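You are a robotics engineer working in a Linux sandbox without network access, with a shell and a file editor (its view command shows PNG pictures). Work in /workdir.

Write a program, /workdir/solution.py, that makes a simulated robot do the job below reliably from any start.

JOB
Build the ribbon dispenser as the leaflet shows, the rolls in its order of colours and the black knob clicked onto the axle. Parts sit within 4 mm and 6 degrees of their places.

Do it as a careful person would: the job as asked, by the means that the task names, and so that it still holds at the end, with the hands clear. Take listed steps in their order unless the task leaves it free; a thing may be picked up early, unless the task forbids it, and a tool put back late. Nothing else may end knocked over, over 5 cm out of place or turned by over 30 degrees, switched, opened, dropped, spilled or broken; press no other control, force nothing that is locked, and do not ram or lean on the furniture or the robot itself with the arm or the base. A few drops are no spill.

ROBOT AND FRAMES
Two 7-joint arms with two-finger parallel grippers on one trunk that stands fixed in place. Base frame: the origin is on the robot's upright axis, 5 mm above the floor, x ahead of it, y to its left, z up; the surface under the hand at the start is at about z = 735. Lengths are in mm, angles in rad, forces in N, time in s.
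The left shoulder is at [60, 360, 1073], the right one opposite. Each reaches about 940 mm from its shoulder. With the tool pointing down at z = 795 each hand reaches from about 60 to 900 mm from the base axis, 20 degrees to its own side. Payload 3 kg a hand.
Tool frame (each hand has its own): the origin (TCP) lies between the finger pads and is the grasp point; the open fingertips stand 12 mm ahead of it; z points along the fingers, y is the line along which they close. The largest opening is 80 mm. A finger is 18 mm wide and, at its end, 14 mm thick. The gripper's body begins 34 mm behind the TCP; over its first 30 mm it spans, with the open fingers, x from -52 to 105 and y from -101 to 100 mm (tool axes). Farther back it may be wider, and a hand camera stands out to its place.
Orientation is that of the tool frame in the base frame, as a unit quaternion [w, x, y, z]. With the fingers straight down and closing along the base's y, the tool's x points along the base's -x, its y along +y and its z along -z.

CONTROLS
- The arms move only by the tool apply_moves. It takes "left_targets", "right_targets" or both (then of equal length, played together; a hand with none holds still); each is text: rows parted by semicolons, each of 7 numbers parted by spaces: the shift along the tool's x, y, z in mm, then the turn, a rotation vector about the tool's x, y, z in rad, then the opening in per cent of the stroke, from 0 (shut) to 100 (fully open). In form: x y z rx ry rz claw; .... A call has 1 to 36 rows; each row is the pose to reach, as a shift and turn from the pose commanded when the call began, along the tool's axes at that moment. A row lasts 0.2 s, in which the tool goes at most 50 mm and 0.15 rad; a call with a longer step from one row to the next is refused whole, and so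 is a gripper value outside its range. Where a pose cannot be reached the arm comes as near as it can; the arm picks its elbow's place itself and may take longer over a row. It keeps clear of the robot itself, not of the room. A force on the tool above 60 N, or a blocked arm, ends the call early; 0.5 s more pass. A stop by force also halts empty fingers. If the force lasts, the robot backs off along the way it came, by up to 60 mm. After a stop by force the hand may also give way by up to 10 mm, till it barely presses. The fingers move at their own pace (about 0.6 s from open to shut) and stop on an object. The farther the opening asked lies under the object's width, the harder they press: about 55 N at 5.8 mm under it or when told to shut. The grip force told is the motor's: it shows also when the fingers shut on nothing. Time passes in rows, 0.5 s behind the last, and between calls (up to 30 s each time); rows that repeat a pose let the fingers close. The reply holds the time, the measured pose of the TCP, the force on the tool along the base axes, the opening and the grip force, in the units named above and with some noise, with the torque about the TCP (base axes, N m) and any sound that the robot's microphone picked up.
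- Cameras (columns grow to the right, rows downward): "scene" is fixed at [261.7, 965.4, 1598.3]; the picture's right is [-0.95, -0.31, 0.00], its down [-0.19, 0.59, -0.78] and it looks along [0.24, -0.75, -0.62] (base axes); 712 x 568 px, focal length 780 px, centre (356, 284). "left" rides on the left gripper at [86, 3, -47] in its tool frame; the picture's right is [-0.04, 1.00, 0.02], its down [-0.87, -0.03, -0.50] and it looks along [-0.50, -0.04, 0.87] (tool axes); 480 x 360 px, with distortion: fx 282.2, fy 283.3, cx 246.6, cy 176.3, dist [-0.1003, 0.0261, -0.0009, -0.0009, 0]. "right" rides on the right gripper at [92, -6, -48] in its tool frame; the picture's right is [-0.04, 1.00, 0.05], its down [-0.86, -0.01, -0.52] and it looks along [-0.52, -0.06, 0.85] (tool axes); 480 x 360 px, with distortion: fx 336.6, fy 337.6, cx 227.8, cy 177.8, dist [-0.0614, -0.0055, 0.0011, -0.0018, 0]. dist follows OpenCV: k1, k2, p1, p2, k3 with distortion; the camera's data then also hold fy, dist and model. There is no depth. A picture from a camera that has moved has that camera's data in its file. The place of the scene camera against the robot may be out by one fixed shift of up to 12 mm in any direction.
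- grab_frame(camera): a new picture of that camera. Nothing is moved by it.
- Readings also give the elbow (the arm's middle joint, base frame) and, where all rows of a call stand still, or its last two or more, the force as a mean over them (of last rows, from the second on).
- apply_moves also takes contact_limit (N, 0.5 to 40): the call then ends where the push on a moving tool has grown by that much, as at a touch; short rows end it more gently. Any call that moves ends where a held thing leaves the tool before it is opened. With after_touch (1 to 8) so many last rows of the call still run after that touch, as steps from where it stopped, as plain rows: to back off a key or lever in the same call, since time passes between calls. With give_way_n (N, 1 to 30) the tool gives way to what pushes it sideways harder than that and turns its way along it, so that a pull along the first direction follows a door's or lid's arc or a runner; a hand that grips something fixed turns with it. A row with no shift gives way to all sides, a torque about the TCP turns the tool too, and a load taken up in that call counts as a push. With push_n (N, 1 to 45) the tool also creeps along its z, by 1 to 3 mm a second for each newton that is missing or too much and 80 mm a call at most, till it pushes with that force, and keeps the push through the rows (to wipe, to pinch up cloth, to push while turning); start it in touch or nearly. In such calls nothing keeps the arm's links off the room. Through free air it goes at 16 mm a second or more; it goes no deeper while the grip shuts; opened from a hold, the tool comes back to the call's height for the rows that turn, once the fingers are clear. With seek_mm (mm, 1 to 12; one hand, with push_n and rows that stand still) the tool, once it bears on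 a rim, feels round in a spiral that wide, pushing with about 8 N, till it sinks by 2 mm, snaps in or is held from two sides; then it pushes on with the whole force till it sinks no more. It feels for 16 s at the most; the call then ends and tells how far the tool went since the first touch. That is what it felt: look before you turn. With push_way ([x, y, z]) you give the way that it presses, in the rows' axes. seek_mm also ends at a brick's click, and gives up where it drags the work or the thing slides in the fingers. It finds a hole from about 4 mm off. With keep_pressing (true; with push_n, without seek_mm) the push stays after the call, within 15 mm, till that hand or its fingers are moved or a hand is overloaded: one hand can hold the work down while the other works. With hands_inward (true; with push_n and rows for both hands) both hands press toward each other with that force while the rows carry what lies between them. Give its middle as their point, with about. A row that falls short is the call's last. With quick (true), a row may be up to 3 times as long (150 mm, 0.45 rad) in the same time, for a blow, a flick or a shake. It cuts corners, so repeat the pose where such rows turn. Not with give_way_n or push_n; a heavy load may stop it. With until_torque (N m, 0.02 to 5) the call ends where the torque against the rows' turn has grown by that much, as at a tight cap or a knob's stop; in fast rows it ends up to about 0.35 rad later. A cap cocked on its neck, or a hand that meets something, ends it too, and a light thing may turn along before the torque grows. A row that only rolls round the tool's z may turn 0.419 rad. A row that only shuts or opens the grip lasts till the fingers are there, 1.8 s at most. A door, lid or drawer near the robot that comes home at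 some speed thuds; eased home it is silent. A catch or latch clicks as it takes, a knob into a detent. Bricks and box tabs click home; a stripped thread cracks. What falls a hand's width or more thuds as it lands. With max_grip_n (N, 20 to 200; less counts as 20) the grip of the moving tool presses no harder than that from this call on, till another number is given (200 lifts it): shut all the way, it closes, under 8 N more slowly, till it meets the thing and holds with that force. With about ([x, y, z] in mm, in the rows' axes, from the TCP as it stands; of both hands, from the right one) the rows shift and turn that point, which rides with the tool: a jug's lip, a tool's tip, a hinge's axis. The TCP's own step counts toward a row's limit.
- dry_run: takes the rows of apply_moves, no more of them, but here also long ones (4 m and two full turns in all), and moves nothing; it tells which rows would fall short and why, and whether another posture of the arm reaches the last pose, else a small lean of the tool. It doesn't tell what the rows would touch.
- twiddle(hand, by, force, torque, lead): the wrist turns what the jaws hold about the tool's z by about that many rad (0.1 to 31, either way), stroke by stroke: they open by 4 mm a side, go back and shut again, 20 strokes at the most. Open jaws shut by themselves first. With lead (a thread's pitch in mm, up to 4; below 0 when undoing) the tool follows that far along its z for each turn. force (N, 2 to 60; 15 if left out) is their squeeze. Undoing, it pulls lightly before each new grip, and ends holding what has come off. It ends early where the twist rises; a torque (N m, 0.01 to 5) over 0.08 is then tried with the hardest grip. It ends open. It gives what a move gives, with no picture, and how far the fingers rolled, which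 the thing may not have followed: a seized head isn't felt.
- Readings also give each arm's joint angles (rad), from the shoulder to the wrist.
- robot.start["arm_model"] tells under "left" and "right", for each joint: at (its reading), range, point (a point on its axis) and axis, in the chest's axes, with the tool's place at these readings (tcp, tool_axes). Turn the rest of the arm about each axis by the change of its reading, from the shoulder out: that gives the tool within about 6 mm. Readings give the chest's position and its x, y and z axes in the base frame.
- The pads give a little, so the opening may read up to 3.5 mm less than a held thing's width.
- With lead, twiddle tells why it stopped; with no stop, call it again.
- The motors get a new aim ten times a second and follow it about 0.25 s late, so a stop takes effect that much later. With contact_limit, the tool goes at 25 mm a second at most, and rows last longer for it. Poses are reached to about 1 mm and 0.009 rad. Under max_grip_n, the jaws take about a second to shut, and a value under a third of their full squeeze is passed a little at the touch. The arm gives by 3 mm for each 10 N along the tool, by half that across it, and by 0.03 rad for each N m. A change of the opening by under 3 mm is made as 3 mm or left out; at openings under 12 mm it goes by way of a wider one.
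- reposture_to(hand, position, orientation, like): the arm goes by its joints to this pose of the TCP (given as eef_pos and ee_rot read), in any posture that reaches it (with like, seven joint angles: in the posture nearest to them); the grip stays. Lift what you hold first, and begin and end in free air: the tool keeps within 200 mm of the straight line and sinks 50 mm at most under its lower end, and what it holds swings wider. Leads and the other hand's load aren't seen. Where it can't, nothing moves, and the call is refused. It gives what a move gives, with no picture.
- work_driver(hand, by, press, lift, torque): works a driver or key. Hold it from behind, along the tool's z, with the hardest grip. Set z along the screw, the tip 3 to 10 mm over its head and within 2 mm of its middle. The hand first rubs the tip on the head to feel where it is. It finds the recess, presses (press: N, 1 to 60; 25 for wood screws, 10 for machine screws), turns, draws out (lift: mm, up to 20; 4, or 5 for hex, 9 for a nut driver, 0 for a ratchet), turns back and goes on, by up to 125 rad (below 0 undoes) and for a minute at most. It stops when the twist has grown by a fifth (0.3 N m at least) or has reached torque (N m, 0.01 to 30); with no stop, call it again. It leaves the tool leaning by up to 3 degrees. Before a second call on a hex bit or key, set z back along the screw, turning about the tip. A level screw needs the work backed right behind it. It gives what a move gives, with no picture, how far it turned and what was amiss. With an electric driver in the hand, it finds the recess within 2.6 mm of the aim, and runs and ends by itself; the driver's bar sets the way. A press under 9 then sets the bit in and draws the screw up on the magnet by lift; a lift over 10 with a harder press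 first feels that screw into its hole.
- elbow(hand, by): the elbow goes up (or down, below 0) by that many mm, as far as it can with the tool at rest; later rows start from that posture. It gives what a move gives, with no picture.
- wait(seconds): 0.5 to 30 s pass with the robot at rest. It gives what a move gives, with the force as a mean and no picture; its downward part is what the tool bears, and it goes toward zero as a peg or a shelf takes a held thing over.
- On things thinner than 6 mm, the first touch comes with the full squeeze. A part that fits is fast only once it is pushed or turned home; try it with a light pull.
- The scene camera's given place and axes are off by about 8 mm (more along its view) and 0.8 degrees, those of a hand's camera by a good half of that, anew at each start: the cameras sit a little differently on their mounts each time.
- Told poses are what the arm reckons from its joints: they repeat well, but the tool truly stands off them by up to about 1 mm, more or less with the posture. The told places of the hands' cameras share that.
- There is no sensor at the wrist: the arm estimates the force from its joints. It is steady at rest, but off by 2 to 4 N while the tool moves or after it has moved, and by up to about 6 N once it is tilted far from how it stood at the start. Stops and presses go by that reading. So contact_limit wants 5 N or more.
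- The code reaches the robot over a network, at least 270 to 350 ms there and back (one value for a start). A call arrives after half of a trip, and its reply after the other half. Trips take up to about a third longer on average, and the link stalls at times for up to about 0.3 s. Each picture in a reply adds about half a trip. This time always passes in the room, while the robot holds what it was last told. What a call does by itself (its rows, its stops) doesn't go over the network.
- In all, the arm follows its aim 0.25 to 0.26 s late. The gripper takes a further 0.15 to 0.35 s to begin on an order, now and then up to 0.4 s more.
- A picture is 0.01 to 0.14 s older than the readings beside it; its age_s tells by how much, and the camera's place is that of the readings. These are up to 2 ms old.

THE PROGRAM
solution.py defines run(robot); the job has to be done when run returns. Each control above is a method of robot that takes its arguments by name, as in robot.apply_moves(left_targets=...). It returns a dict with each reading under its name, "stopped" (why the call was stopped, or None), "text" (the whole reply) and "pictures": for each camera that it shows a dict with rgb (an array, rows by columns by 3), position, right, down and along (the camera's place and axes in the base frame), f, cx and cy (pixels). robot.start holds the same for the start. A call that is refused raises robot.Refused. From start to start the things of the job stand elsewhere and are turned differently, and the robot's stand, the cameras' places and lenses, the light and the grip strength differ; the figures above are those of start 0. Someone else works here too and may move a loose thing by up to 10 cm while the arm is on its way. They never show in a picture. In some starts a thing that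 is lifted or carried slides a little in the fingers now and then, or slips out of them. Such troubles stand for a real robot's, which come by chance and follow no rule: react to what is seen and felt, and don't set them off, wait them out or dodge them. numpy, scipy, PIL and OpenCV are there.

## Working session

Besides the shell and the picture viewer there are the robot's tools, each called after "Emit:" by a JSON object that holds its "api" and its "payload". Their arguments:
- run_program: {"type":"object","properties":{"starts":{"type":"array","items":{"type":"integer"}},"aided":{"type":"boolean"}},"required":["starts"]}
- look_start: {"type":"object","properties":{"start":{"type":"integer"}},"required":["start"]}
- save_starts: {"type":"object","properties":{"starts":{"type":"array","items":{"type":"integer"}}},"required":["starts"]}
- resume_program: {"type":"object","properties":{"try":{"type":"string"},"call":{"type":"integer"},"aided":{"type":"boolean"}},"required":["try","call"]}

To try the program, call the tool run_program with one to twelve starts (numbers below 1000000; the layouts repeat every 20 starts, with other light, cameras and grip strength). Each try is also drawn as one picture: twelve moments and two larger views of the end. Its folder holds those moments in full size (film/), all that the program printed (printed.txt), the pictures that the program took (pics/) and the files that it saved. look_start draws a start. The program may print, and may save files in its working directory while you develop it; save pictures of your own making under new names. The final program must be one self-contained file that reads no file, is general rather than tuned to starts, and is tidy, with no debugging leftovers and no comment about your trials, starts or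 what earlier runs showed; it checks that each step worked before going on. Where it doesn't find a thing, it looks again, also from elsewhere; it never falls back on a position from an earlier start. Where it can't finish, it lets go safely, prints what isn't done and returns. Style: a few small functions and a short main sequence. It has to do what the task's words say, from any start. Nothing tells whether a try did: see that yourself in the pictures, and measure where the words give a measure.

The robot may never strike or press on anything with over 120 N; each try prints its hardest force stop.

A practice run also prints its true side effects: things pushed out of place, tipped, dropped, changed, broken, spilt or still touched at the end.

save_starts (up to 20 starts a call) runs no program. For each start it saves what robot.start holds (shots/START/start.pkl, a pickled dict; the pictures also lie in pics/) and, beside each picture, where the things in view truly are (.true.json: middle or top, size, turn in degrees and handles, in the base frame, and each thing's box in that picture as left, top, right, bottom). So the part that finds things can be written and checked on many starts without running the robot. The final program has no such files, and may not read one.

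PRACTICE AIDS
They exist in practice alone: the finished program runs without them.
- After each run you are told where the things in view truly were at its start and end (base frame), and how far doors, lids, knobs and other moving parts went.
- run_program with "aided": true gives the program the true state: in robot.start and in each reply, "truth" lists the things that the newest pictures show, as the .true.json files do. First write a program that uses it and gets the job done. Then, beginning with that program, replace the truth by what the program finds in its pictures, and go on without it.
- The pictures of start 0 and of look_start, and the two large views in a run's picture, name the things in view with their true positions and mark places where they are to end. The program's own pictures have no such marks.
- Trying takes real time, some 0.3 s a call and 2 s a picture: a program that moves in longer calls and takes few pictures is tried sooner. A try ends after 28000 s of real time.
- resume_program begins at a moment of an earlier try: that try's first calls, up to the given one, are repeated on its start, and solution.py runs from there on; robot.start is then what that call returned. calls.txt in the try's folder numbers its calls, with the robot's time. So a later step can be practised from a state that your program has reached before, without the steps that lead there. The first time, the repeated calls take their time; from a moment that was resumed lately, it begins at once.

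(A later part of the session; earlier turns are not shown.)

```bash
cd /workdir && cut -d' ' -f3- runs/014_start14/log.txt
```

```text
home [  -1. -373. 1393.] [ 0.   -0.44 -0.16  2.42 -0.08  1.24 -0.11]
(620 -257 -100) [ 217. -338. 1359.] [ 0.09  0.25  0.09  2.13 -0.04  0.76  1.96]
(620 -257 -228) [ 224. -379. 1355.] [-0.4   0.3   0.59  2.13 -0.24  0.78 -1.96]
(570 -100 -100) [ 182. -249. 1355.] [ 0.99  0.29 -0.54  2.12  0.22  0.78  2.07]
(512 95 30) [ 199. -205. 1324.] [ 0.88  0.44 -0.1   1.84  0.05  0.87  0.23]
(480 -150 15) [ 132. -324. 1390.] [ 0.7  -0.01 -0.23  2.49  0.    0.66  0.2 ]
   move: {'hand': 'right', 'by': 200} right hand out of reach, approached as far as the arm can: row 1
elbow 1.1 [ 133. -324. 1389.] [ 0.7  -0.01 -0.23  2.48 -0.    0.66  0.2 ]
ight_elbow: [133.0, -323.9, 1388.7]|right hand out of reach, approached as far as the arm can: row 1|chest position: [-0.1, 0.0, 1072.8]|chest axes: [[1.0, 0.0, 0.0], [0.0, 1.0, 0.0], [0.0, 0.0, 1.0]] [-0.1  0.2  0.2 -0.   0.  -0.2]
(620 -257 -100) [ 209. -294. 1356.] [ 0.65  0.28 -0.48  2.13  0.18  0.78  1.8 ]
   move: {'hand': 'right', 'by': 200} right hand out of reach, approached as far as the arm can: row 1
   elbow 1.2 [ 209. -294. 1356.] [ 0.65  0.28 -0.48  2.13  0.18  0.78  1.8 ]
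(620 -257 -228) [ 215. -332. 1359.] [ 0.18  0.25  0.01  2.13 -0.01  0.76 -2.12]
   move: {'hand': 'right', 'by': 200} right hand out of reach, approached as far as the arm can: row 1
   elbow 1.1 [ 215. -332. 1359.] [ 0.18  0.25  0.    2.13 -0.01  0.76 -2.12]
(570 -100 -100) [ 183. -249. 1355.] [ 0.99  0.29 -0.53  2.12  0.21  0.78  2.07]
   move: {'hand': 'right', 'by': 200} right hand out of reach, approached as far as the arm can: row 1
   elbow 1.2 [ 183. -249. 1355.] [ 0.99  0.29 -0.53  2.12  0.21  0.78  2.07]
(512 95 30) [ 199. -205. 1324.] [ 0.88  0.44 -0.1   1.84  0.06  0.86  0.23]
   move: {'hand': 'right', 'by': 200} right hand out of reach, approached as far as the arm can: row 1
   elbow 1.1 [ 199. -205. 1324.] [ 0.88  0.44 -0.1   1.84  0.06  0.86  0.23]
(480 -150 15) [ 132. -325. 1390.] [ 0.7  -0.01 -0.24  2.49 -0.01  0.66  0.2 ]
   move: {'hand': 'right', 'by': 200} right hand out of reach, approached as far as the arm can: row 1
   elbow 1.2 [ 132. -324. 1389.] [ 0.7  -0.01 -0.23  2.48 -0.01  0.67  0.21]
arrive [ 0.3 -0.1  0.  -0.3 -0.2 -0.4]
same [ 0.4 -0.1  0.  -0.2 -0.2 -0.2]
same [ 0.4 -0.1  0.  -0.2 -0.2 -0.2]
trim [-0.5  0.2 -0.2  0.3  0.2 -0.2]
trim [-0.1 -0.3  0.  -0.2 -0.2  0.4]
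trim [-0.1 -0.3  0.   0.2  0.1 -0.2]
trim [ 0.   0.7  0.  -0.4  0.2 -0.1]
step 3 [-0.2  0.6  0.1 -0.4  0.2 -0.1]
step 3 [ 0.3  0.1 -0.3 -0.4  0.2 -0.1]
step 10 [ 0.   0.4  0.1 -0.4  0.2 -0.1]
step 10 [-0.2  0.6 -0.3 -0.4  0.2 -0.2]
```

```bash
cd /workdir && grep -e "find" runs/013_start14/log.txt | grep -v -e roll | cut -c1-150 | head -22
```

```text
[24 38s] find base s0.82 True 300 0.58 [777.5 -52.7 747. ] [-0.46 -0.89 -0.  ]
[24 38s] find leaflet s0.91 True 300 0.58 [1077.7  -99.1  738.1] [ 0.04 -1.   -0.  ]
[58 106s] find board s0.76 True 300 0.55 [754.9 225.5 742.6] [-0.11 -0.99  0.  ]
[58 106s] find board s0.73 True 300 0.61 [ 774.8 -429.8  742.4] [ 0.01 -1.    0.  ]
[87 196s] find rail s0.98 e[-0.3  0.2  0.4] True 230 0.76 [ 669.7 -446.8  762.4] [-0.04 -1.    0.  ]
[87 196s] find knob s0.96 e[-0.1 -0.2  0. ] True 230 0.67 [ 876.9 -546.2  756. ] [-0.07 -0.02 -1.  ]
[87 196s] find axle s0.91 e[211.3 217.2  -3.3] True 230 0.53 [ 968.3 -216.8  757.7] [-0.07  1.    0.03]
[87 196s] find left cheek s0.82 e[ 0.  -0.3 -0.2] True 230 0.50 [ 862.1 -460.4  783.3] [-0.01  1.   -0.  ]
[87 196s] find right cheek s0.86 e[-0.7 -0.4 -0.2] True 230 0.47 [ 861.3 -380.4  783.3] [-0.01  1.   -0.  ]
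[109 255s] find base s0.91 e[0.1 0.1 0.1] True 25 0.60 [640.  -39.6 742.2] [-0.09 -1.    0.  ]
[232 498s] find base s0.89 e[ 0.4 -0.6  0.1] True 25 0.37 [642.3 -39.3 742.3] [-0.08 -1.    0.  ]
[329 696s] find base s0.85 e[-0.4  0.1 -0.2] True 25 0.28 [642.5 -39.6 741.9] [-0.08 -1.    0.  ]
[359 754s] find base s0.79 e[-0.6  0.1 -0.3] True 25 0.23 [642.4 -39.6 741.9] [-0.08 -1.   -0.  ]
[365 765s] find axle s1.27 e[171.9 279.3  28.2] True 25 0.68 [ 927.9 -154.7  789.2] [-0.04  1.    0.  ]
[399 817s] find rail s0.99 e[-0.3  0.3  0.1] True 25 0.67 [ 669.7 -446.7  762.1] [ 0.04  1.   -0.  ]
[405 831s] find axle s0.73 e[213.7 361.9  -8.1] True 25 0.32 [969.7 -72.1 752.9] [-0.03  1.   -0.  ]
[411 842s] find base s0.77 e[-0.5 -0.1 -0.1] True 25 0.23 [642.4 -39.8 742.1] [-0.08 -1.    0.  ]
[417 851s] find axle s1.26 e[171.9 243.4  32.2] True 25 0.39 [ 927.9 -190.6  793.2] [ 0.02 -1.    0.01]
[428 872s] find base s0.77 e[-0.5  0.1 -0.1] True 25 0.24 [642.4 -39.6 742. ] [-0.08 -1.    0.  ]
[434 881s] find axle s1.14 e[222.5 325.5 -14.1] False 25 0.00 [ 978.5 -108.5  746.9] [-0.02  1.   -0.06]
[445 901s] find axle s0.44 e[253.3 131.8  77.3] False 150 0.00 [1009.3 -302.2  838.3] [ 0.99 -0.16  0.05]
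[470 945s] find axle s0.83 e[ 2.9 -0.4 -2.9] True 300 0.64 [ 758.9 -434.4  758.1] [ 0.04 -1.   -0.03]
```

```bash
cd /workdir && wc -l src/*.py && cat src/10_geom.py src/20_shape.py src/25_kit.py
```

```text
   70 src/10_geom.py
  158 src/20_shape.py
  103 src/25_kit.py
  159 src/30_view.py
  159 src/35_fit.py
  117 src/40_parts.py
  109 src/50_arm.py
  153 src/55_bench.py
  134 src/60_survey.py
  106 src/70_plan.py
  136 src/80_hand.py
  161 src/90_steps.py
 1565 total
import collections
import contextlib
import copy
import functools
import itertools

import cv2
import numpy as np
from scipy.optimize import linear_sum_assignment
from scipy.spatial import ConvexHull
from scipy.spatial.transform import Rotation

# ---------------------------------------------------------------- poses (4 x 4, mm)

X, Y, Z = np.eye(3)
SAME = np.eye(4)


def unit(v):
    return v / (np.linalg.norm(v, axis=-1, keepdims=True) + 1e-12)


def frame(axes=np.eye(3), origin=(0, 0, 0)):
    pose = np.eye(4)
    pose[:3, :3], pose[:3, 3] = axes, origin
    return pose


def shift(x=0.0, y=0.0, z=0.0):
    return frame(origin=(x, y, z))


def turn(axis, degrees):
    return frame(Rotation.from_rotvec(axis * np.radians(degrees)).as_matrix())


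def inv(pose):
    return np.linalg.inv(pose)


def carry(pose, points):
    return np.asarray(points) @ pose[:3, :3].T + pose[:3, 3]


def twist(six):
    """The pose for a shift and a rotation vector."""
    return frame(Rotation.from_rotvec(six[3:]).as_matrix(), six[:3])


def between(a, b):
    """The shift and rotation vector that lead from a to b, in a's axes."""
    step = inv(a) @ b
    return np.r_[step[:3, 3], Rotation.from_matrix(step[:3, :3]).as_rotvec()]


def gap(a, b):
    """How far two poses are apart, in mm and in degrees."""
    step = between(a, b)
    return np.linalg.norm(step[:3]), np.degrees(np.linalg.norm(step[3:]))


def heading(v):
    return np.degrees(np.arctan2(v[..., 1], v[..., 0]))


def aimed(yaw, lean=0.0):
    """The tool pointing down with its camera looking toward yaw, then leant so that the camera rises."""
    return turn(Z, yaw) @ turn(Y, lean + 180)


# ---------------------------------------------------------------- shapes

EDGE_STEP = 2.0
WOOD, PLAIN, BLACK, STEEL, RIBBON = range(5)
END, SIDE = (1, 0), (0, 1)


class Solid:
    """A convex piece: its corners, its face planes, and rows for points along its edges.

    An edge row holds a point, the edge's direction, the normals of the two faces that meet
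    there, a radius and a material. With a radius it stands for the side line of a cylinder.
    """

    def __init__(self, corners, edges=None, material=WOOD):
        self.corners = np.array(corners, float)
        hull = ConvexHull(self.corners)
        self.planes = np.unique(hull.equations.round(4), axis=0)
        edges = np.reshape(list(self.creases(hull)) if edges is None else edges, (-1, 13))
        self.edges = np.c_[edges, np.full(len(edges), material)]

    def creases(self, hull):
        normals = hull.equations[:, :3]
        for i, neighbours in enumerate(hull.neighbors):
            for j in neighbours:
                if i < j and normals[i] @ normals[j] < 0.85:
                    a, b = self.corners[np.intersect1d(hull.simplices[i], hull.simplices[j])]
                    for point in spaced(a, b):
                        yield np.r_[point, unit(b - a), normals[i], normals[j], 0]


def spaced(a, b):
    return np.linspace(a, b, round(np.linalg.norm(b - a) / EDGE_STEP) + 1)[1:-1]


def box(xs, ys, zs):
    return Solid(list(itertools.product(xs, ys, zs)))


def rim(centre, radius, facing, faces=(END, SIDE)):
    """Edge rows of a circle; the normals of its two faces are given along the axis and outward."""
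    across = np.roll(facing, 1)
    rows = []
    for angle in np.linspace(0, 2 * np.pi, int(np.clip(3 * radius, 16, 48)), endpoint=False):
        out = np.cos(angle) * across + np.sin(angle) * np.cross(facing, across)
        normals = unit(np.array(faces) @ [facing, out])
        rows.append(np.r_[centre + radius * out, np.cross(facing, out), normals.ravel(), 0])
    return rows


def cylinder(axis, start, end, radius, tapers=((0, 0), (0, 0)), material=WOOD):
    """A cylinder on one of the axes; each taper is a length and the radius that it takes off."""
    corners, edges, full = [], [], []
    for at, way, (length, less) in zip((start, end), (-1, 1), tapers):
        full.append(axis * (at - way * length))
        slope = (less, length) if less and material != WOOD else SIDE
        shoulder = rim(full[-1], radius, axis * way, (slope, SIDE))
        edges += rim(axis * at, radius - less, axis * way, (END, slope)) + shoulder * (slope != SIDE)
        corners += shoulder
    sides = [np.r_[point, axis, axis, -axis, side * radius] for side in (-1, 1) for point in spaced(*full)]
    return Solid([row[:3] for row in corners + edges], edges + sides, material)


def bore(centre, axis, half_length, radius):
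    return [row for way in (-1, 1) for row in rim(centre + way * half_length * axis, radius, way * axis, (END, END))]


def spots(xs, ys, zs, normal, material):
    """Rows for points on a surface: where, which way it faces, and what it should look like."""
    return [np.r_[point, normal, material] for point in itertools.product(xs, ys, zs)]


class Shape:
    """Solids joined into one rigid part, with the holes and coloured spots by which it is known."""

    def __init__(self, solids, holes=(), patches=()):
        self.planes = [solid.planes for solid in solids]
        self.corners = np.vstack([solid.corners for solid in solids])
        self.breaks = np.cumsum([len(solid.corners) for solid in solids])
        self.spots = np.reshape(patches, (-1, 7))
        edges = np.vstack([solid.edges for solid in solids])
        point, one, other = edges[:, :3], 0.2 * edges[:, 6:9], 0.2 * edges[:, 9:12]
        joined = np.any([self.depth(point + a - 0.5 * b) > 0 for a, b in ((one, other), (other, one))], axis=0)
        self.edges = np.vstack([edges[~joined | (edges[:, 12] != 0)], *[np.r_[row, WOOD] for row in holes]])
        self.clarity = 1 - 0.35 * np.mean(self.edges[:, 13] == STEEL)

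    def scaled(self, factor):
        new = copy.copy(self)
        new.planes = [planes * [1, 1, 1, factor] for planes in self.planes]
        new.corners, new.edges, new.spots = self.corners * factor, self.edges.copy(), self.spots.copy()
        new.edges[:, [0, 1, 2, 12]] *= factor
        new.spots[:, :3] *= factor
        return new

    def samples(self, count):
        return np.float32(self.edges[np.linspace(0, len(self.edges) - 1, count).astype(int)])

    def depth(self, points):
        """How deep points lie inside the shape; below 0 outside."""
        return np.max([-(points @ planes[:, :3].T + planes[:, 3]).max(-1) for planes in self.planes], axis=0)

    def hides(self, eye, points):
        """Which points the shape hides from an eye."""
        hidden = np.zeros(len(points), bool)
        for planes in self.planes:
            slope = (points - eye) @ planes[:, :3].T + 1e-9
            crossing = -(planes[:, :3] @ eye + planes[:, 3] + 0.2) / slope
            enter = np.where(slope < 0, crossing, 0).max(1, initial=0)
            hidden |= enter < np.where(slope > 0, crossing, 1).min(1, initial=1)
        return hidden


def outline(edges, eye):
    """Where edge rows lie as seen from an eye (or a stack of eyes), and which show; creases do in wood only."""
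    point, along, radius = edges[:, :3], edges[:, 3:6], edges[:, 12:13]
    one, other = (eye @ normal.T - (point * normal).sum(1) for normal in (edges[:, 6:9], edges[:, 9:12]))
    if radius.any():
        out = eye[..., None, :] - point - along * one[..., None]
        ratio = radius / np.sqrt(np.einsum("...i,...i", out, out)[..., None] + 1e-6)
        point = point + ratio * (out * ratio + np.cross(along, out) * np.sqrt(np.maximum(1 - ratio ** 2, 0)))
    return point, (np.maximum(one, other) >= 0) & ((edges[:, 13] == WOOD) | (one * other <= 0))


class Body:
    """A shape at a pose; with a holder (an arm or another body) it moves along with that."""

    def __init__(self, shape, pose=SAME, holder=None):
        self.shape, self.holder = shape, holder
        self.pose, self.support, self.score = pose, 0, 0

    @property
    def pose(self):
        return self.holder.pose @ self.offset if self.holder else self.offset

    @pose.setter
    def pose(self, pose):
        self.offset = inv(self.holder.pose) @ pose if self.holder else pose

    @property
    def held(self):
        return isinstance(self.holder, Arm)

    @property
    def corners(self):
        return carry(self.pose, self.shape.corners)

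    def pass_to(self, holder):
        pose, self.holder = self.pose, holder
        self.pose = pose

    def depth(self, points):
        return self.shape.depth(carry(inv(self.pose), points))

    def hides(self, eye, points):
        back = inv(self.pose)
        return self.shape.hides(carry(back, eye), carry(back, points))


# ---------------------------------------------------------------- the kit, in mm at its nominal size
# In the dispenser's frame x runs along the axle toward its head, the lettered front is at -y.

HUES = {"red": 357, "orange": 24, "yellow": 49, "green": 135, "blue": 218, "purple": 272}
PITCH, SLOT_X, AXLE_Z, FLOOR_Z, BOARD_Z, CHEEK_HEIGHT = 26.07, 85.8, 36.2, 9.0, 5.4, 72.0
SHEET = shift(y=-96, z=4.7) @ turn(X, 61.2)
BOTH = (-1, 1)


def cradle(y, z):
    """The two sloped rails and the pointed dividers that hold a row of rolls."""
    half = 3 * PITCH
    slope = ((8.6, 0), (21.4, 13.4), (29.9, 13.4), (29.9, 0))
    blade = ((-1.95, 0), (1.95, 0), (-1.95, 17), (1.95, 17), (0, 20.8))
    rails = [Solid([(e * (half + 1.9), y + side * a, z + b) for e in BOTH for a, b in slope]) for side in BOTH]
    return rails + [Solid([(x + a, y + e * 17.1, z + b) for e in BOTH for a, b in blade])
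                    for x in np.linspace(-half, half, 7)]


def base_shape():
    solids = [box((-110, 110), (-56, 40), (0, FLOOR_Z))] + cradle(0, FLOOR_Z)
    for e in BOTH:
        solids.append(box((e * 91.3, e * 99.4), (-35.8, 35.8), (FLOOR_Z, 21.1)))
        solids += [box((e * 80.5, e * 91.3), (side * 28.6, side * 35.8), (FLOOR_Z, 21.1)) for side in BOTH]
    return Shape(solids, (), spots((-100, -35, 35, 100), (-48, 30), [9], Z, WOOD)
                 + spots((-70, 0, 70), (-68, 54), [9], Z, PLAIN) + spots((-124, 124), (-30, 15), [9], Z, PLAIN))


def board_shape(fittings):
    lips = [box((-120, 120), (e * 136, e * 140.2), (BOARD_Z, 9.1)) for e in BOTH]
    return Shape([box((-120, 120), (-140.2, 140.2), (0, BOARD_Z))] + lips + fittings, (),
                 spots((-105, 105), (-120, 0, 120), [BOARD_Z], Z, WOOD) + spots((-140, 140), (-100, 100), [0], Z, PLAIN))


def roll_board_shape():
    return board_shape(cradle(60.2, BOARD_Z) + cradle(-55, BOARD_Z))


def parts_board_shape():
    fittings = []
    for e in BOTH:
        for x in (-49.8, 30.2):
            fittings += [box((x + e * 5.5, x + e * 14), (49, 121.5), (BOARD_Z, 17.5)),
                         box((x - 5.5, x + 5.5), (85.2 + e * 28.6, 85.2 + e * 36.2), (BOARD_Z, 17.5))]
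        for ys, top in (((-115.5, -75.5), 13.7), ((-36, -4), 14.5), ((-31, -24.7), 19.6), ((-15.3, -9), 19.6)):
            fittings.append(box((e * 56, e * 64), ys, (BOARD_Z, top)))
    return board_shape(fittings)


def leaflet_shape():
    sheet = Solid(carry(SHEET, box((-210, 210), (0, 297), (-2, 0)).corners))
    prints = [(-148, 192, WOOD), (125, 53, WOOD), (180, 53, WOOD), (152, 72, WOOD), (45, 55, WOOD), (-164, 64, BLACK),
              (50, 25, PLAIN), (150, 25, PLAIN), (-150, 235, PLAIN), (50, 128, PLAIN), (150, 285, PLAIN)]
    return Shape([sheet], (), [np.r_[carry(SHEET, (u, v, 0)), SHEET[:3, 2], look] for u, v, look in prints])


def cheek_shape():
    solids = [box((-4.9, 4.9), (-27.9, 27.9), (-36, 36)), cylinder(Z, 36, 47, 3, ((0, 0), (2.5, 1.3)))]
    faces = [row for e in BOTH for row in spots([e * 5], (-20, 20), (-15, 28), e * X, WOOD)]
    return Shape(solids, bore((AXLE_Z - FLOOR_Z - 36) * Z, X, 4.9, 4.75), faces + spots([0], (-20, 20), [36], Z, WOOD))


def roll_shape(colour):
    ring = [carry(turn(X, angle), Z) for angle in range(0, 360, 45)]
    ribbon = [np.r_[24 * out + 4 * e * X, out, RIBBON + colour] for out in ring for e in BOTH]
    faces = [np.r_[16 * out + 10 * e * X, e * X, RIBBON + colour] for out in ring[::2] for e in BOTH]
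    flanges = [cylinder(X, x - 0.8, x + 0.8, 25, material=PLAIN) for x in (-9.1, 9.1)]
    return Shape([cylinder(X, -9, 9, 23.8)] + flanges, bore(0 * X, X, 10, 8.9), ribbon + faces)


def axle_shape():
    solids = [cylinder(X, -105, 90, 4, ((4, 2.2), (0, 0)), STEEL), cylinder(X, 90, 105, 11, ((0, 0), (1.5, 1.5)))]
    return Shape(solids, (), spots(np.linspace(-98, 82, 9), [0], [0], 0 * Z, STEEL)
                 + spots((95, 100), (-5, 5), [0], 0 * Z, WOOD))


def knob_shape():
    solids = [cylinder(X, -8.5, 8.5, 10.8, ((2.7, 2.7), (0, 0)), BLACK)]
    return Shape(solids, rim(8.5 * X, 4.6, X, (END, END)), spots((-3, 3), (-4, 4), (-4, 4), 0 * Z, BLACK))


def rail_shape():
    holes = [row for e in BOTH for row in bore(e * SLOT_X * X, Z, 5.9, 3.8)]
    return Shape([box((-100, 100), (-10.9, 10.9), (-5.9, 5.9))], holes,
                 spots((-95, -60, -20, 20, 60, 95), (-5, 5), [0], 0 * Z, WOOD))


@functools.lru_cache(maxsize=None)
def hand_shape(opening, margin=0):
    """The gripper in its tool frame: fingers, body, the box on its back, camera and wrist."""
    inner, wide, tip = opening / 2 - margin, 9.5 + margin, 10 + margin
    solids = []
    for e in BOTH:
        solids.append(box((-wide, wide), (e * inner, e * (inner + 14 + 2 * margin)), (-9, tip)))
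        profile = ((7, -9), (14 + 2 * margin, -9), (7, -36), (26 + 2 * margin, -28), (26 + 2 * margin, -36))
        solids.append(Solid([(side * (wide + 1), e * (inner + a), b) for side in BOTH for a, b in profile]))
    solids += [box((-20, 20), (-103, 103), (-110, -35)), box((-53, -20), (-17, 17), (-88, -45)),
               box((-48, 48), (-48, 48), (-230, -105))]
    if not margin:
        solids += [box((72, 110), (-22, 22), (-85, -46)), box((20, 72), (-8, 8), (-100, -70))]
    return Shape(solids)
```

```bash
cd /workdir && cat src/30_view.py src/35_fit.py
```

```text
# ---------------------------------------------------------------- pictures

DIRECTIONS = 12


def ramp(value, low, high):
    return np.clip((value - low) / (high - low), 0, 1)


def blur(image, sigma):
    return cv2.GaussianBlur(image, (0, 0), sigma)


def direction_of(run):
    return np.rint(np.arctan2(run[..., 1], run[..., 0]) * (DIRECTIONS / np.pi)).astype(int) % DIRECTIONS


def hue_match(hue, name):
    return np.abs((hue - HUES[name] + 180) % 360 - 180)


def neutral_colour(rgb, guess):
    """The colour in which this picture shows grey things; the guess if it shows too few."""
    pixels = cv2.resize(rgb, (80, 60), interpolation=cv2.INTER_AREA).reshape(-1, 3) + 1.0
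    for limit in (0.35, 0.15, 0.1) if guess is None else (0.15, 0.1):
        tint = np.ptp(np.log(pixels / (1 if guess is None else guess)), axis=1)
        grey = pixels[(tint < limit) & (pixels.sum(1) > 0.6 * np.percentile(pixels.sum(1), 95))]
        guess = np.median(grey, axis=0) if len(grey) > 300 else guess
    return np.full(3, 170.0) if guess is None else guess


def told_pose(picture):
    axes = np.transpose([picture["right"], picture["down"], picture["along"]])
    return frame(Rotation.from_matrix(axes).as_matrix(), picture["position"])


class View:
    """One picture of a hand camera, with its lens and its pose."""

    def __init__(self, picture, camera, hands):
        self.told, self.camera, self.hands, self.sway = told_pose(picture), camera, hands, np.zeros(6)
        self.focal = (picture["f"], picture.get("fy", picture["f"]))
        self.centre = (picture["cx"], picture["cy"])
        self.distortion = [float(k) for k in picture.get("dist", [0] * 5)]
        camera.grey = neutral_colour(picture["rgb"], camera.grey)
        self.image = blur((picture["rgb"] / camera.grey).astype(np.float32), 0.7)
        self.size = np.array(self.image.shape[1::-1])
        self.explained = np.zeros((DIRECTIONS, *self.image.shape[:2]), bool)

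    @property
    def pose(self):
        return self.told @ twist(self.camera.error) @ twist(self.sway)

    def lens(self, local):
        """Pixels of points given in the camera's frame."""
        depth = np.maximum(local[..., 2], 1)
        x, y = local[..., 0] / depth, local[..., 1] / depth
        k1, k2, p1, p2, k3 = self.distortion
        r = np.minimum(x * x + y * y, 1.8)
        gain = 1 + r * (k1 + r * (k2 + r * k3)) + np.clip(2 * (p1 * y + p2 * x), -0.1, 0.1)
        return np.stack([(x * gain + p2 * r) * self.focal[0] + self.centre[0],
                         (y * gain + p1 * r) * self.focal[1] + self.centre[1]], axis=-1)

    def project(self, points):
        return self.lens(carry(inv(self.pose), points))

    def index(self, pixels):
        whole = np.clip(pixels + 0.5, 0, self.size - 1).astype(np.int32)
        return whole[..., 1], whole[..., 0]

    def shows(self, points):
        return self.open[self.index(self.project(points))]

    def visible(self, body, others):
        """The edge points of a body that nothing hides, and their edge rows."""
        eye = self.pose[:3, 3]
        local, seen = outline(body.shape.edges, carry(inv(body.pose), eye))
        points = carry(body.pose, local)
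        seen = seen & self.shows(points)
        for other in {body, *others, *self.hands[1:]}:
            seen[seen] = ~other.hides(eye, points[seen] + 2.5 * unit(eye - points[seen]) * (other is not body))
        return points[seen], body.shape.edges[seen]

    def explain(self, bodies):
        """Note which edges belong to known bodies, so that a search passes them over."""
        marks = np.zeros(self.explained.shape, np.uint8)
        for body in bodies:
            points, edges = self.visible(body, bodies)
            pixels = self.project(points)
            run = self.project(points + edges[:, 3:6] @ body.pose[:3, :3].T) - pixels
            marks[((direction_of(run) + np.c_[-1:2]) % DIRECTIONS, *self.index(pixels))] = 1
        self.explained = np.array([cv2.dilate(layer, np.ones((3, 3))) > 0 for layer in marks])

    def open(self):
        """The pixels that are neither at the border nor behind a gripper."""
        grid = np.mgrid[1.5:self.size[0]:4, 1.5:self.size[1]:4].T
        matrix = np.array([[self.focal[0], 0, self.centre[0]], [0, self.focal[1], self.centre[1]], [0, 0, 1]])
        flat = cv2.undistortPoints(grid.reshape(-1, 1, 2), matrix, np.array(self.distortion))[:, 0]
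        far = carry(self.pose, 200 * np.c_[flat, np.ones(len(flat))])
        clear = ~self.hands[0].hides(self.pose[:3, 3], far).reshape(grid.shape[:2])
        return np.pad(clear[1:-1, 1:-1], 1).repeat(4, 0).repeat(4, 1)

    def contrast(self):
        """Brightness and two colour differences, against the brightness nearby."""
        mix = np.float32([[0.33, 0.34, 0.33], [1.2, 0, -1.2], [-0.6, 1.2, -0.6]])
        return self.image @ mix.T / np.sqrt(blur(self.image.mean(2), 8) + 0.05)[..., None]

    def edge_maps(self):
        """How much each pixel looks like an edge of each direction, with wide and with narrow leeway."""
        dy, dx = np.gradient(blur(self.contrast, 0.7), axis=(0, 1))
        tensor = ((dx + 1j * dy) ** 2).sum(2)
        strength, angle = np.sqrt(np.abs(tensor)), np.angle(tensor) / 2
        strength = ramp(strength, 0.006, 0.04) * (strength / (cv2.dilate(strength, np.ones((3, 3))) + 1e-6)) ** 2
        maps = [np.float32(strength * np.sin(angle - k * np.pi / DIRECTIONS) ** 12) for k in range(DIRECTIONS)]
        return [np.float16([blur(cv2.dilate(m, np.ones((size, size))), size / 4) for m in maps]) for size in (7, 3)]

    def materials(self):
        """How much each pixel looks like wood, plain grey, black, steel and each ribbon."""
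        hue, saturation, value = cv2.split(cv2.cvtColor(self.image + 0.02, cv2.COLOR_RGB2HSV))
        plain = ramp(saturation, 0.3, 0.15)
        maps = [ramp(saturation, 0.17, 0.33) * ramp(np.abs(hue - 31), 28, 17), plain * ramp(value, 0.25, 0.45),
                ramp(value, 0.6, 0.35) * ramp(saturation, 0.45, 0.28), ramp(saturation, 0.4, 0.15)]
        for name in HUES:
            leeway = 9 if name in ("red", "orange", "yellow") else 20
            maps.append(ramp(hue_match(hue, name), 2 * leeway, leeway) * ramp(saturation * leeway ** 0.5, 1.5, 2.2))
        return np.float16(maps)

    def find_edges(self, pixels, along, outward, materials, reach):
        """For each pixel the offset to the likeliest edge across it, and how clear that edge is."""
        offsets = np.arange(-reach - 1, reach + 1.1, 0.5)
        grid = pixels[:, None] + offsets[:, None] * outward[:, None]
        profile = sum(cv2.remap(self.contrast, np.float32(grid + k * along[:, None]), None, cv2.INTER_CUBIC)
                      for k in (-1.5, 0, 1.5)) / 3
        change = profile[:, 2:] - profile[:, :-2]
        slope = np.linalg.norm(change, axis=2)
        change[materials == STEEL] = np.maximum(change[materials == STEEL], 0)
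        for material, mix in ((STEEL, (0.6, 1, 0)), (BLACK, (1, 1, 0)), (PLAIN, (-1, 0.25, 0))):
            slope[materials == material] = np.maximum(change[materials == material] @ mix, 0)
        inner, offsets = slope[:, 1:-1], offsets[2:-2]
        peaks = (inner >= slope[:, :-2]) & (inner > slope[:, 2:])
        best = np.argmax(peaks * np.sqrt(inner) * np.exp(-(offsets / reach) ** 2), axis=1)
        rows = np.arange(len(best))
        before, at, after = slope[rows, best], slope[rows, best + 1], slope[rows, best + 2]
        fine = 0.25 * (before - after) / np.minimum(before - 2 * at + after, -1e-9)
        glow = 0.45 * (materials == PLAIN)
        return offsets[best] + np.clip(fine, -0.5, 0.5) - glow, ramp(at, 0.008, 0.035) * peaks[rows, best]


class Camera:
    """What is known of one hand's camera: its told pose on the hand, the error of that, its colour cast."""

    def __init__(self, mount):
        self.mount, self.error, self.grey = mount, np.zeros(6), None


# ---------------------------------------------------------------- fitting shapes to pictures

LOOSE = np.array([10, 10, 10, 0.2, 0.2, 0.2])
LEVEL = np.array([10, 10, 10, 1e-4, 1e-4, 0.2])
MOUNT_ERROR = np.array([4, 4, 7, 0.01, 0.01, 0.01])
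SWAY = np.array([0.3, 0.3, 0.3, 0.001, 0.001, 0.001])


def likeness(shape, poses, views, level, count):
    """How well a shape matches the views at each of many poses, from 0 to 1."""
    edges, patches, materials = shape.samples(count), np.float32(shape.spots[:, :6]), shape.spots[:, 6].astype(int)
    sums = np.zeros((4, len(poses)))
    for view in views:
        shown = np.flatnonzero(view.shows(poses[:, :3, 3]))
        for some in np.array_split(shown, len(shown) * count // 60000 + 1):
            local = np.float32(inv(view.pose) @ poses[some])
            axes, origin = np.ascontiguousarray(local[:, :3, :3].transpose(0, 2, 1)), local[:, None, :3, 3]
            eye = -(axes * origin).sum(2)
            points, facing = outline(edges, eye)
            points, along = points @ axes + origin, edges[:, 3:6] @ axes
            direction = direction_of(along[..., :2] * points[..., 2:] - points[..., :2] * along[..., 2:])
            at = view.index(view.lens(points))
            seen = facing & view.open[at]
            fresh = np.float32(seen & ~view.explained[(direction, *at)])
            sums[:2, some] += (view.edge_maps[level][(direction, *at)] * fresh).sum(1), (seen + fresh).sum(1) / 2
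            at = view.index(view.lens(patches[:, :3] @ axes + origin))
            slant = eye @ patches[:, 3:].T - 0.3 * np.outer(np.linalg.norm(eye, axis=1), patches[:, 3:].any(1))
            seen = (slant >= 0) & view.open[at]
            sums[2:, some] += (view.materials[(materials, *at)] * np.float32(seen)).sum(1), seen.sum(1)
    return sums[0] / (sums[1] + 0.2 * count) * sums[2] / (sums[3] + 0.1 * len(patches))


def search(shape, seeds, views, spread, ground):
    """The few poses, near any of the seeds and on the ground if one is given, at which a shape matches best."""
    random = np.random.default_rng(0)
    extent = np.ptp(shape.corners, axis=0)
    poses, scores = seeds, likeness(shape, seeds, views, 0, 40)
    for step, (keep, size) in enumerate(((400, 1), (150, 0.7), (60, 0.5), (30, 0.3), (15, 0.2), (8, 0.1))):
        parents = distinct(poses, scores, keep, extent.max())
        poses = np.repeat(parents, 5000 // (1 + step) // len(parents), axis=0)
        noise = random.normal(size=(len(poses), 6)) * spread * size * random.uniform(0.2, 1.5, (len(poses), 1))
        noise[::5, 0] *= max(1, extent[0] / 35)
        if ground:
            noise[::2, 3:] = poses[::2, 2, :3] * noise[::2, 5:]
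            poses[::7, :2, :3] *= -1
        poses[:, :3, 3] += np.einsum("nij,nj->ni", poses[:, :3, :3], noise[:, :3])
        poses[:, :3, :3] = poses[:, :3, :3] @ Rotation.from_rotvec(noise[:, 3:]).as_matrix()
        poses = np.concatenate([parents, poses])
        poses[:, 2, 3] -= ground.misfit(poses, shape, 2 + 10 * size) if ground else 0
        scores = likeness(shape, poses, views, int(step > 1), 90 + 40 * step)
    return distinct(poses, scores, 4, extent.max())


def distinct(poses, scores, count, extent):
    """The best poses, leaving out those next to a better one and not taking too many from one place."""
    best = np.argsort(-scores)[:count * 20 + 2000]
    poses, scores, kept = poses[best], scores[best] + 1e-9, []
    while len(kept) < count and scores.any():
        kept.append(poses[np.argmax(scores)])
        turned, apart = np.linalg.norm(poses[:, :3, ::3] - kept[-1][:3, ::3], axis=1).T
        scores = scores * ((apart > 6) | (turned * extent > 12)) * np.exp(-1.2 / count * (apart < 25 + extent / 2))
    return np.array(kept)


def sight(body, view, others, reach):
    """A body's visible edge points in a view: where, their pull per mm, their miss in pixels, their weight."""
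    points, edges = view.visible(body, others)
    off_the_ground = (points[:, 2] > body.corners[:, 2].min() + 1.2) | (edges[:, 13] != WOOD) | body.held
    points, edges = points[off_the_ground], edges[off_the_ground]
    if not len(points):
        return points, points, np.zeros(0), np.zeros(0)
    pixels = view.project(points)
    per_mm = np.stack([view.project(points + 0.01 * axis) - pixels for axis in (X, Y, Z)], axis=2) / 0.01
    along = np.einsum("nij,nj->ni", per_mm, edges[:, 3:6] @ body.pose[:3, :3].T)
    outward = unit(along)[:, ::-1] * [1, -1]
    inside = view.project(carry(body.pose, edges[:, :3] - 0.5 * (edges[:, 6:9] + edges[:, 9:12])))
    outward *= np.where(((pixels - inside) * outward).sum(1, keepdims=True) < 0, -1, 1)
    miss, weight = view.find_edges(pixels, unit(along), outward, edges[:, 13], reach)
    return points, np.einsum("ni,nij->nj", outward, per_mm), miss, weight


def leverage(pose, points, pull):
    """How the points' pixels follow a small shift and turn of a frame, in its own axes."""
    return np.c_[pull @ pose[:3, :3], np.cross(points - pose[:3, 3], pull) @ pose[:3, :3]]


def fit(leeways, views, others=(), reaches=(6, 4, 3, 2, 2), calibrate=False):
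    """Move bodies, each within its leeway, until their edges lie on those in the views.

    Each view may sway a little. To calibrate, the cameras' errors and the bodies' size are found as
    well; the factor by which the size changed is returned.
    """
    cameras = list({view.camera: None for view in views}) if calibrate else []
    slots = {item: slice(6 * i, 6 * i + 6) for i, item in enumerate([*leeways, *views, *cameras])}
    state = np.concatenate([np.zeros(6 * len(leeways)), *[v.sway for v in views], *[c.error for c in cameras], [0]])
    starts = {body: (body.pose, body.shape) for body in leeways}
    for reach in reaches:
        rows, misses, weights = [], [], []
        for view, body in itertools.product(views, leeways):
            points, pull, miss, weight = sight(body, view, {*others, *leeways} - {body}, reach)
            row = np.zeros((len(points), len(state)))
            row[:, slots[body]] = leverage(body.pose, points, pull)
            row[:, slots[view]] = -leverage(view.pose, points, pull)
            if calibrate:
                row[:, slots[view.camera]] = row[:, slots[view]]
                row[:, -1] = (pull * (points - body.pose[:3, 3])).sum(1)
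            rows.append(row), misses.append(miss), weights.append(weight)
        prior = np.concatenate([*leeways.values(), *[SWAY] * len(views), *[MOUNT_ERROR] * len(cameras), [0.05]]) ** -2.0
        state = state + robust_step(np.vstack(rows), np.concatenate(misses), np.concatenate(weights), prior, state, reach)
        for body, (pose, shape) in starts.items():
            body.pose, body.shape = pose @ twist(state[slots[body]]), shape.scaled(1 + state[-1])
        for view in views:
            view.sway = state[slots[view]]
        for camera in cameras:
            camera.error = state[slots[camera]]
    for body in leeways:
        body.support = support(body, views, {*others, *leeways} - {body})
    for view in views:
        view.sway = np.zeros(6)
    return 1 + state[-1]


def robust_step(rows, miss, weight, prior, state, reach):
    """A least-squares step that gives little heed to edges which lie far off the rest."""
    step = np.zeros(len(state))
    for scale in np.linspace(0.8, 0.3, 6) * reach:
        heed = weight / (1 + ((miss - rows @ step) / scale) ** 2) ** 2
        step = np.linalg.solve(rows.T @ (rows * heed[:, None]) + np.diag(prior), rows.T @ (heed * miss) - prior * state)
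    return step


def support(body, views, others):
    """The share of a body's visible edges that the views bear out."""
    _, pull, miss, weight = (np.concatenate(column) for column in zip(*[sight(body, v, others, 2.5) for v in views]))
    near = np.abs(miss) < np.maximum(1, 0.5 * np.linalg.norm(pull, axis=1))
    return np.sum(near * np.minimum(2 * weight, 1)) / (len(miss) + 5) / body.shape.clarity


def locate(body, seeds, views, leeway, others=(), ground=None):
    """Put a body at the pose, near any of the seeds, that the views bear out best."""
    trials = []
    for body.pose in search(body.shape, seeds, views, leeway * [0.6, 0.6, 0.6, 0.4, 0.4, 0.4], ground):
        fit({body: leeway}, views, others, (4, 3, 2, 2))
        score = likeness(body.shape, body.pose[None], views, 1, 300)[0]
        possible = not (ground and ground.misfit(body.pose[None], body.shape, 3.5)[0])
        trials.append((body.pose, body.support, score * possible))
    body.pose, body.support, body.score = max(trials, key=lambda trial: trial[1] * trial[2])


def calibrate(body, views):
    """Find the cameras' errors from many views of one body; returns the body's change of size."""
    for view in views:
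        alone = Body(body.shape)
        locate(alone, body.pose[None], [view], LEVEL)
        if gap(alone.pose, body.pose)[1] < 10:
            view.sway = between(view.pose, body.pose @ inv(alone.pose) @ view.pose)
    return fit({body: LEVEL}, views, reaches=(4, 4, 3, 3, 2, 2), calibrate=True)
```

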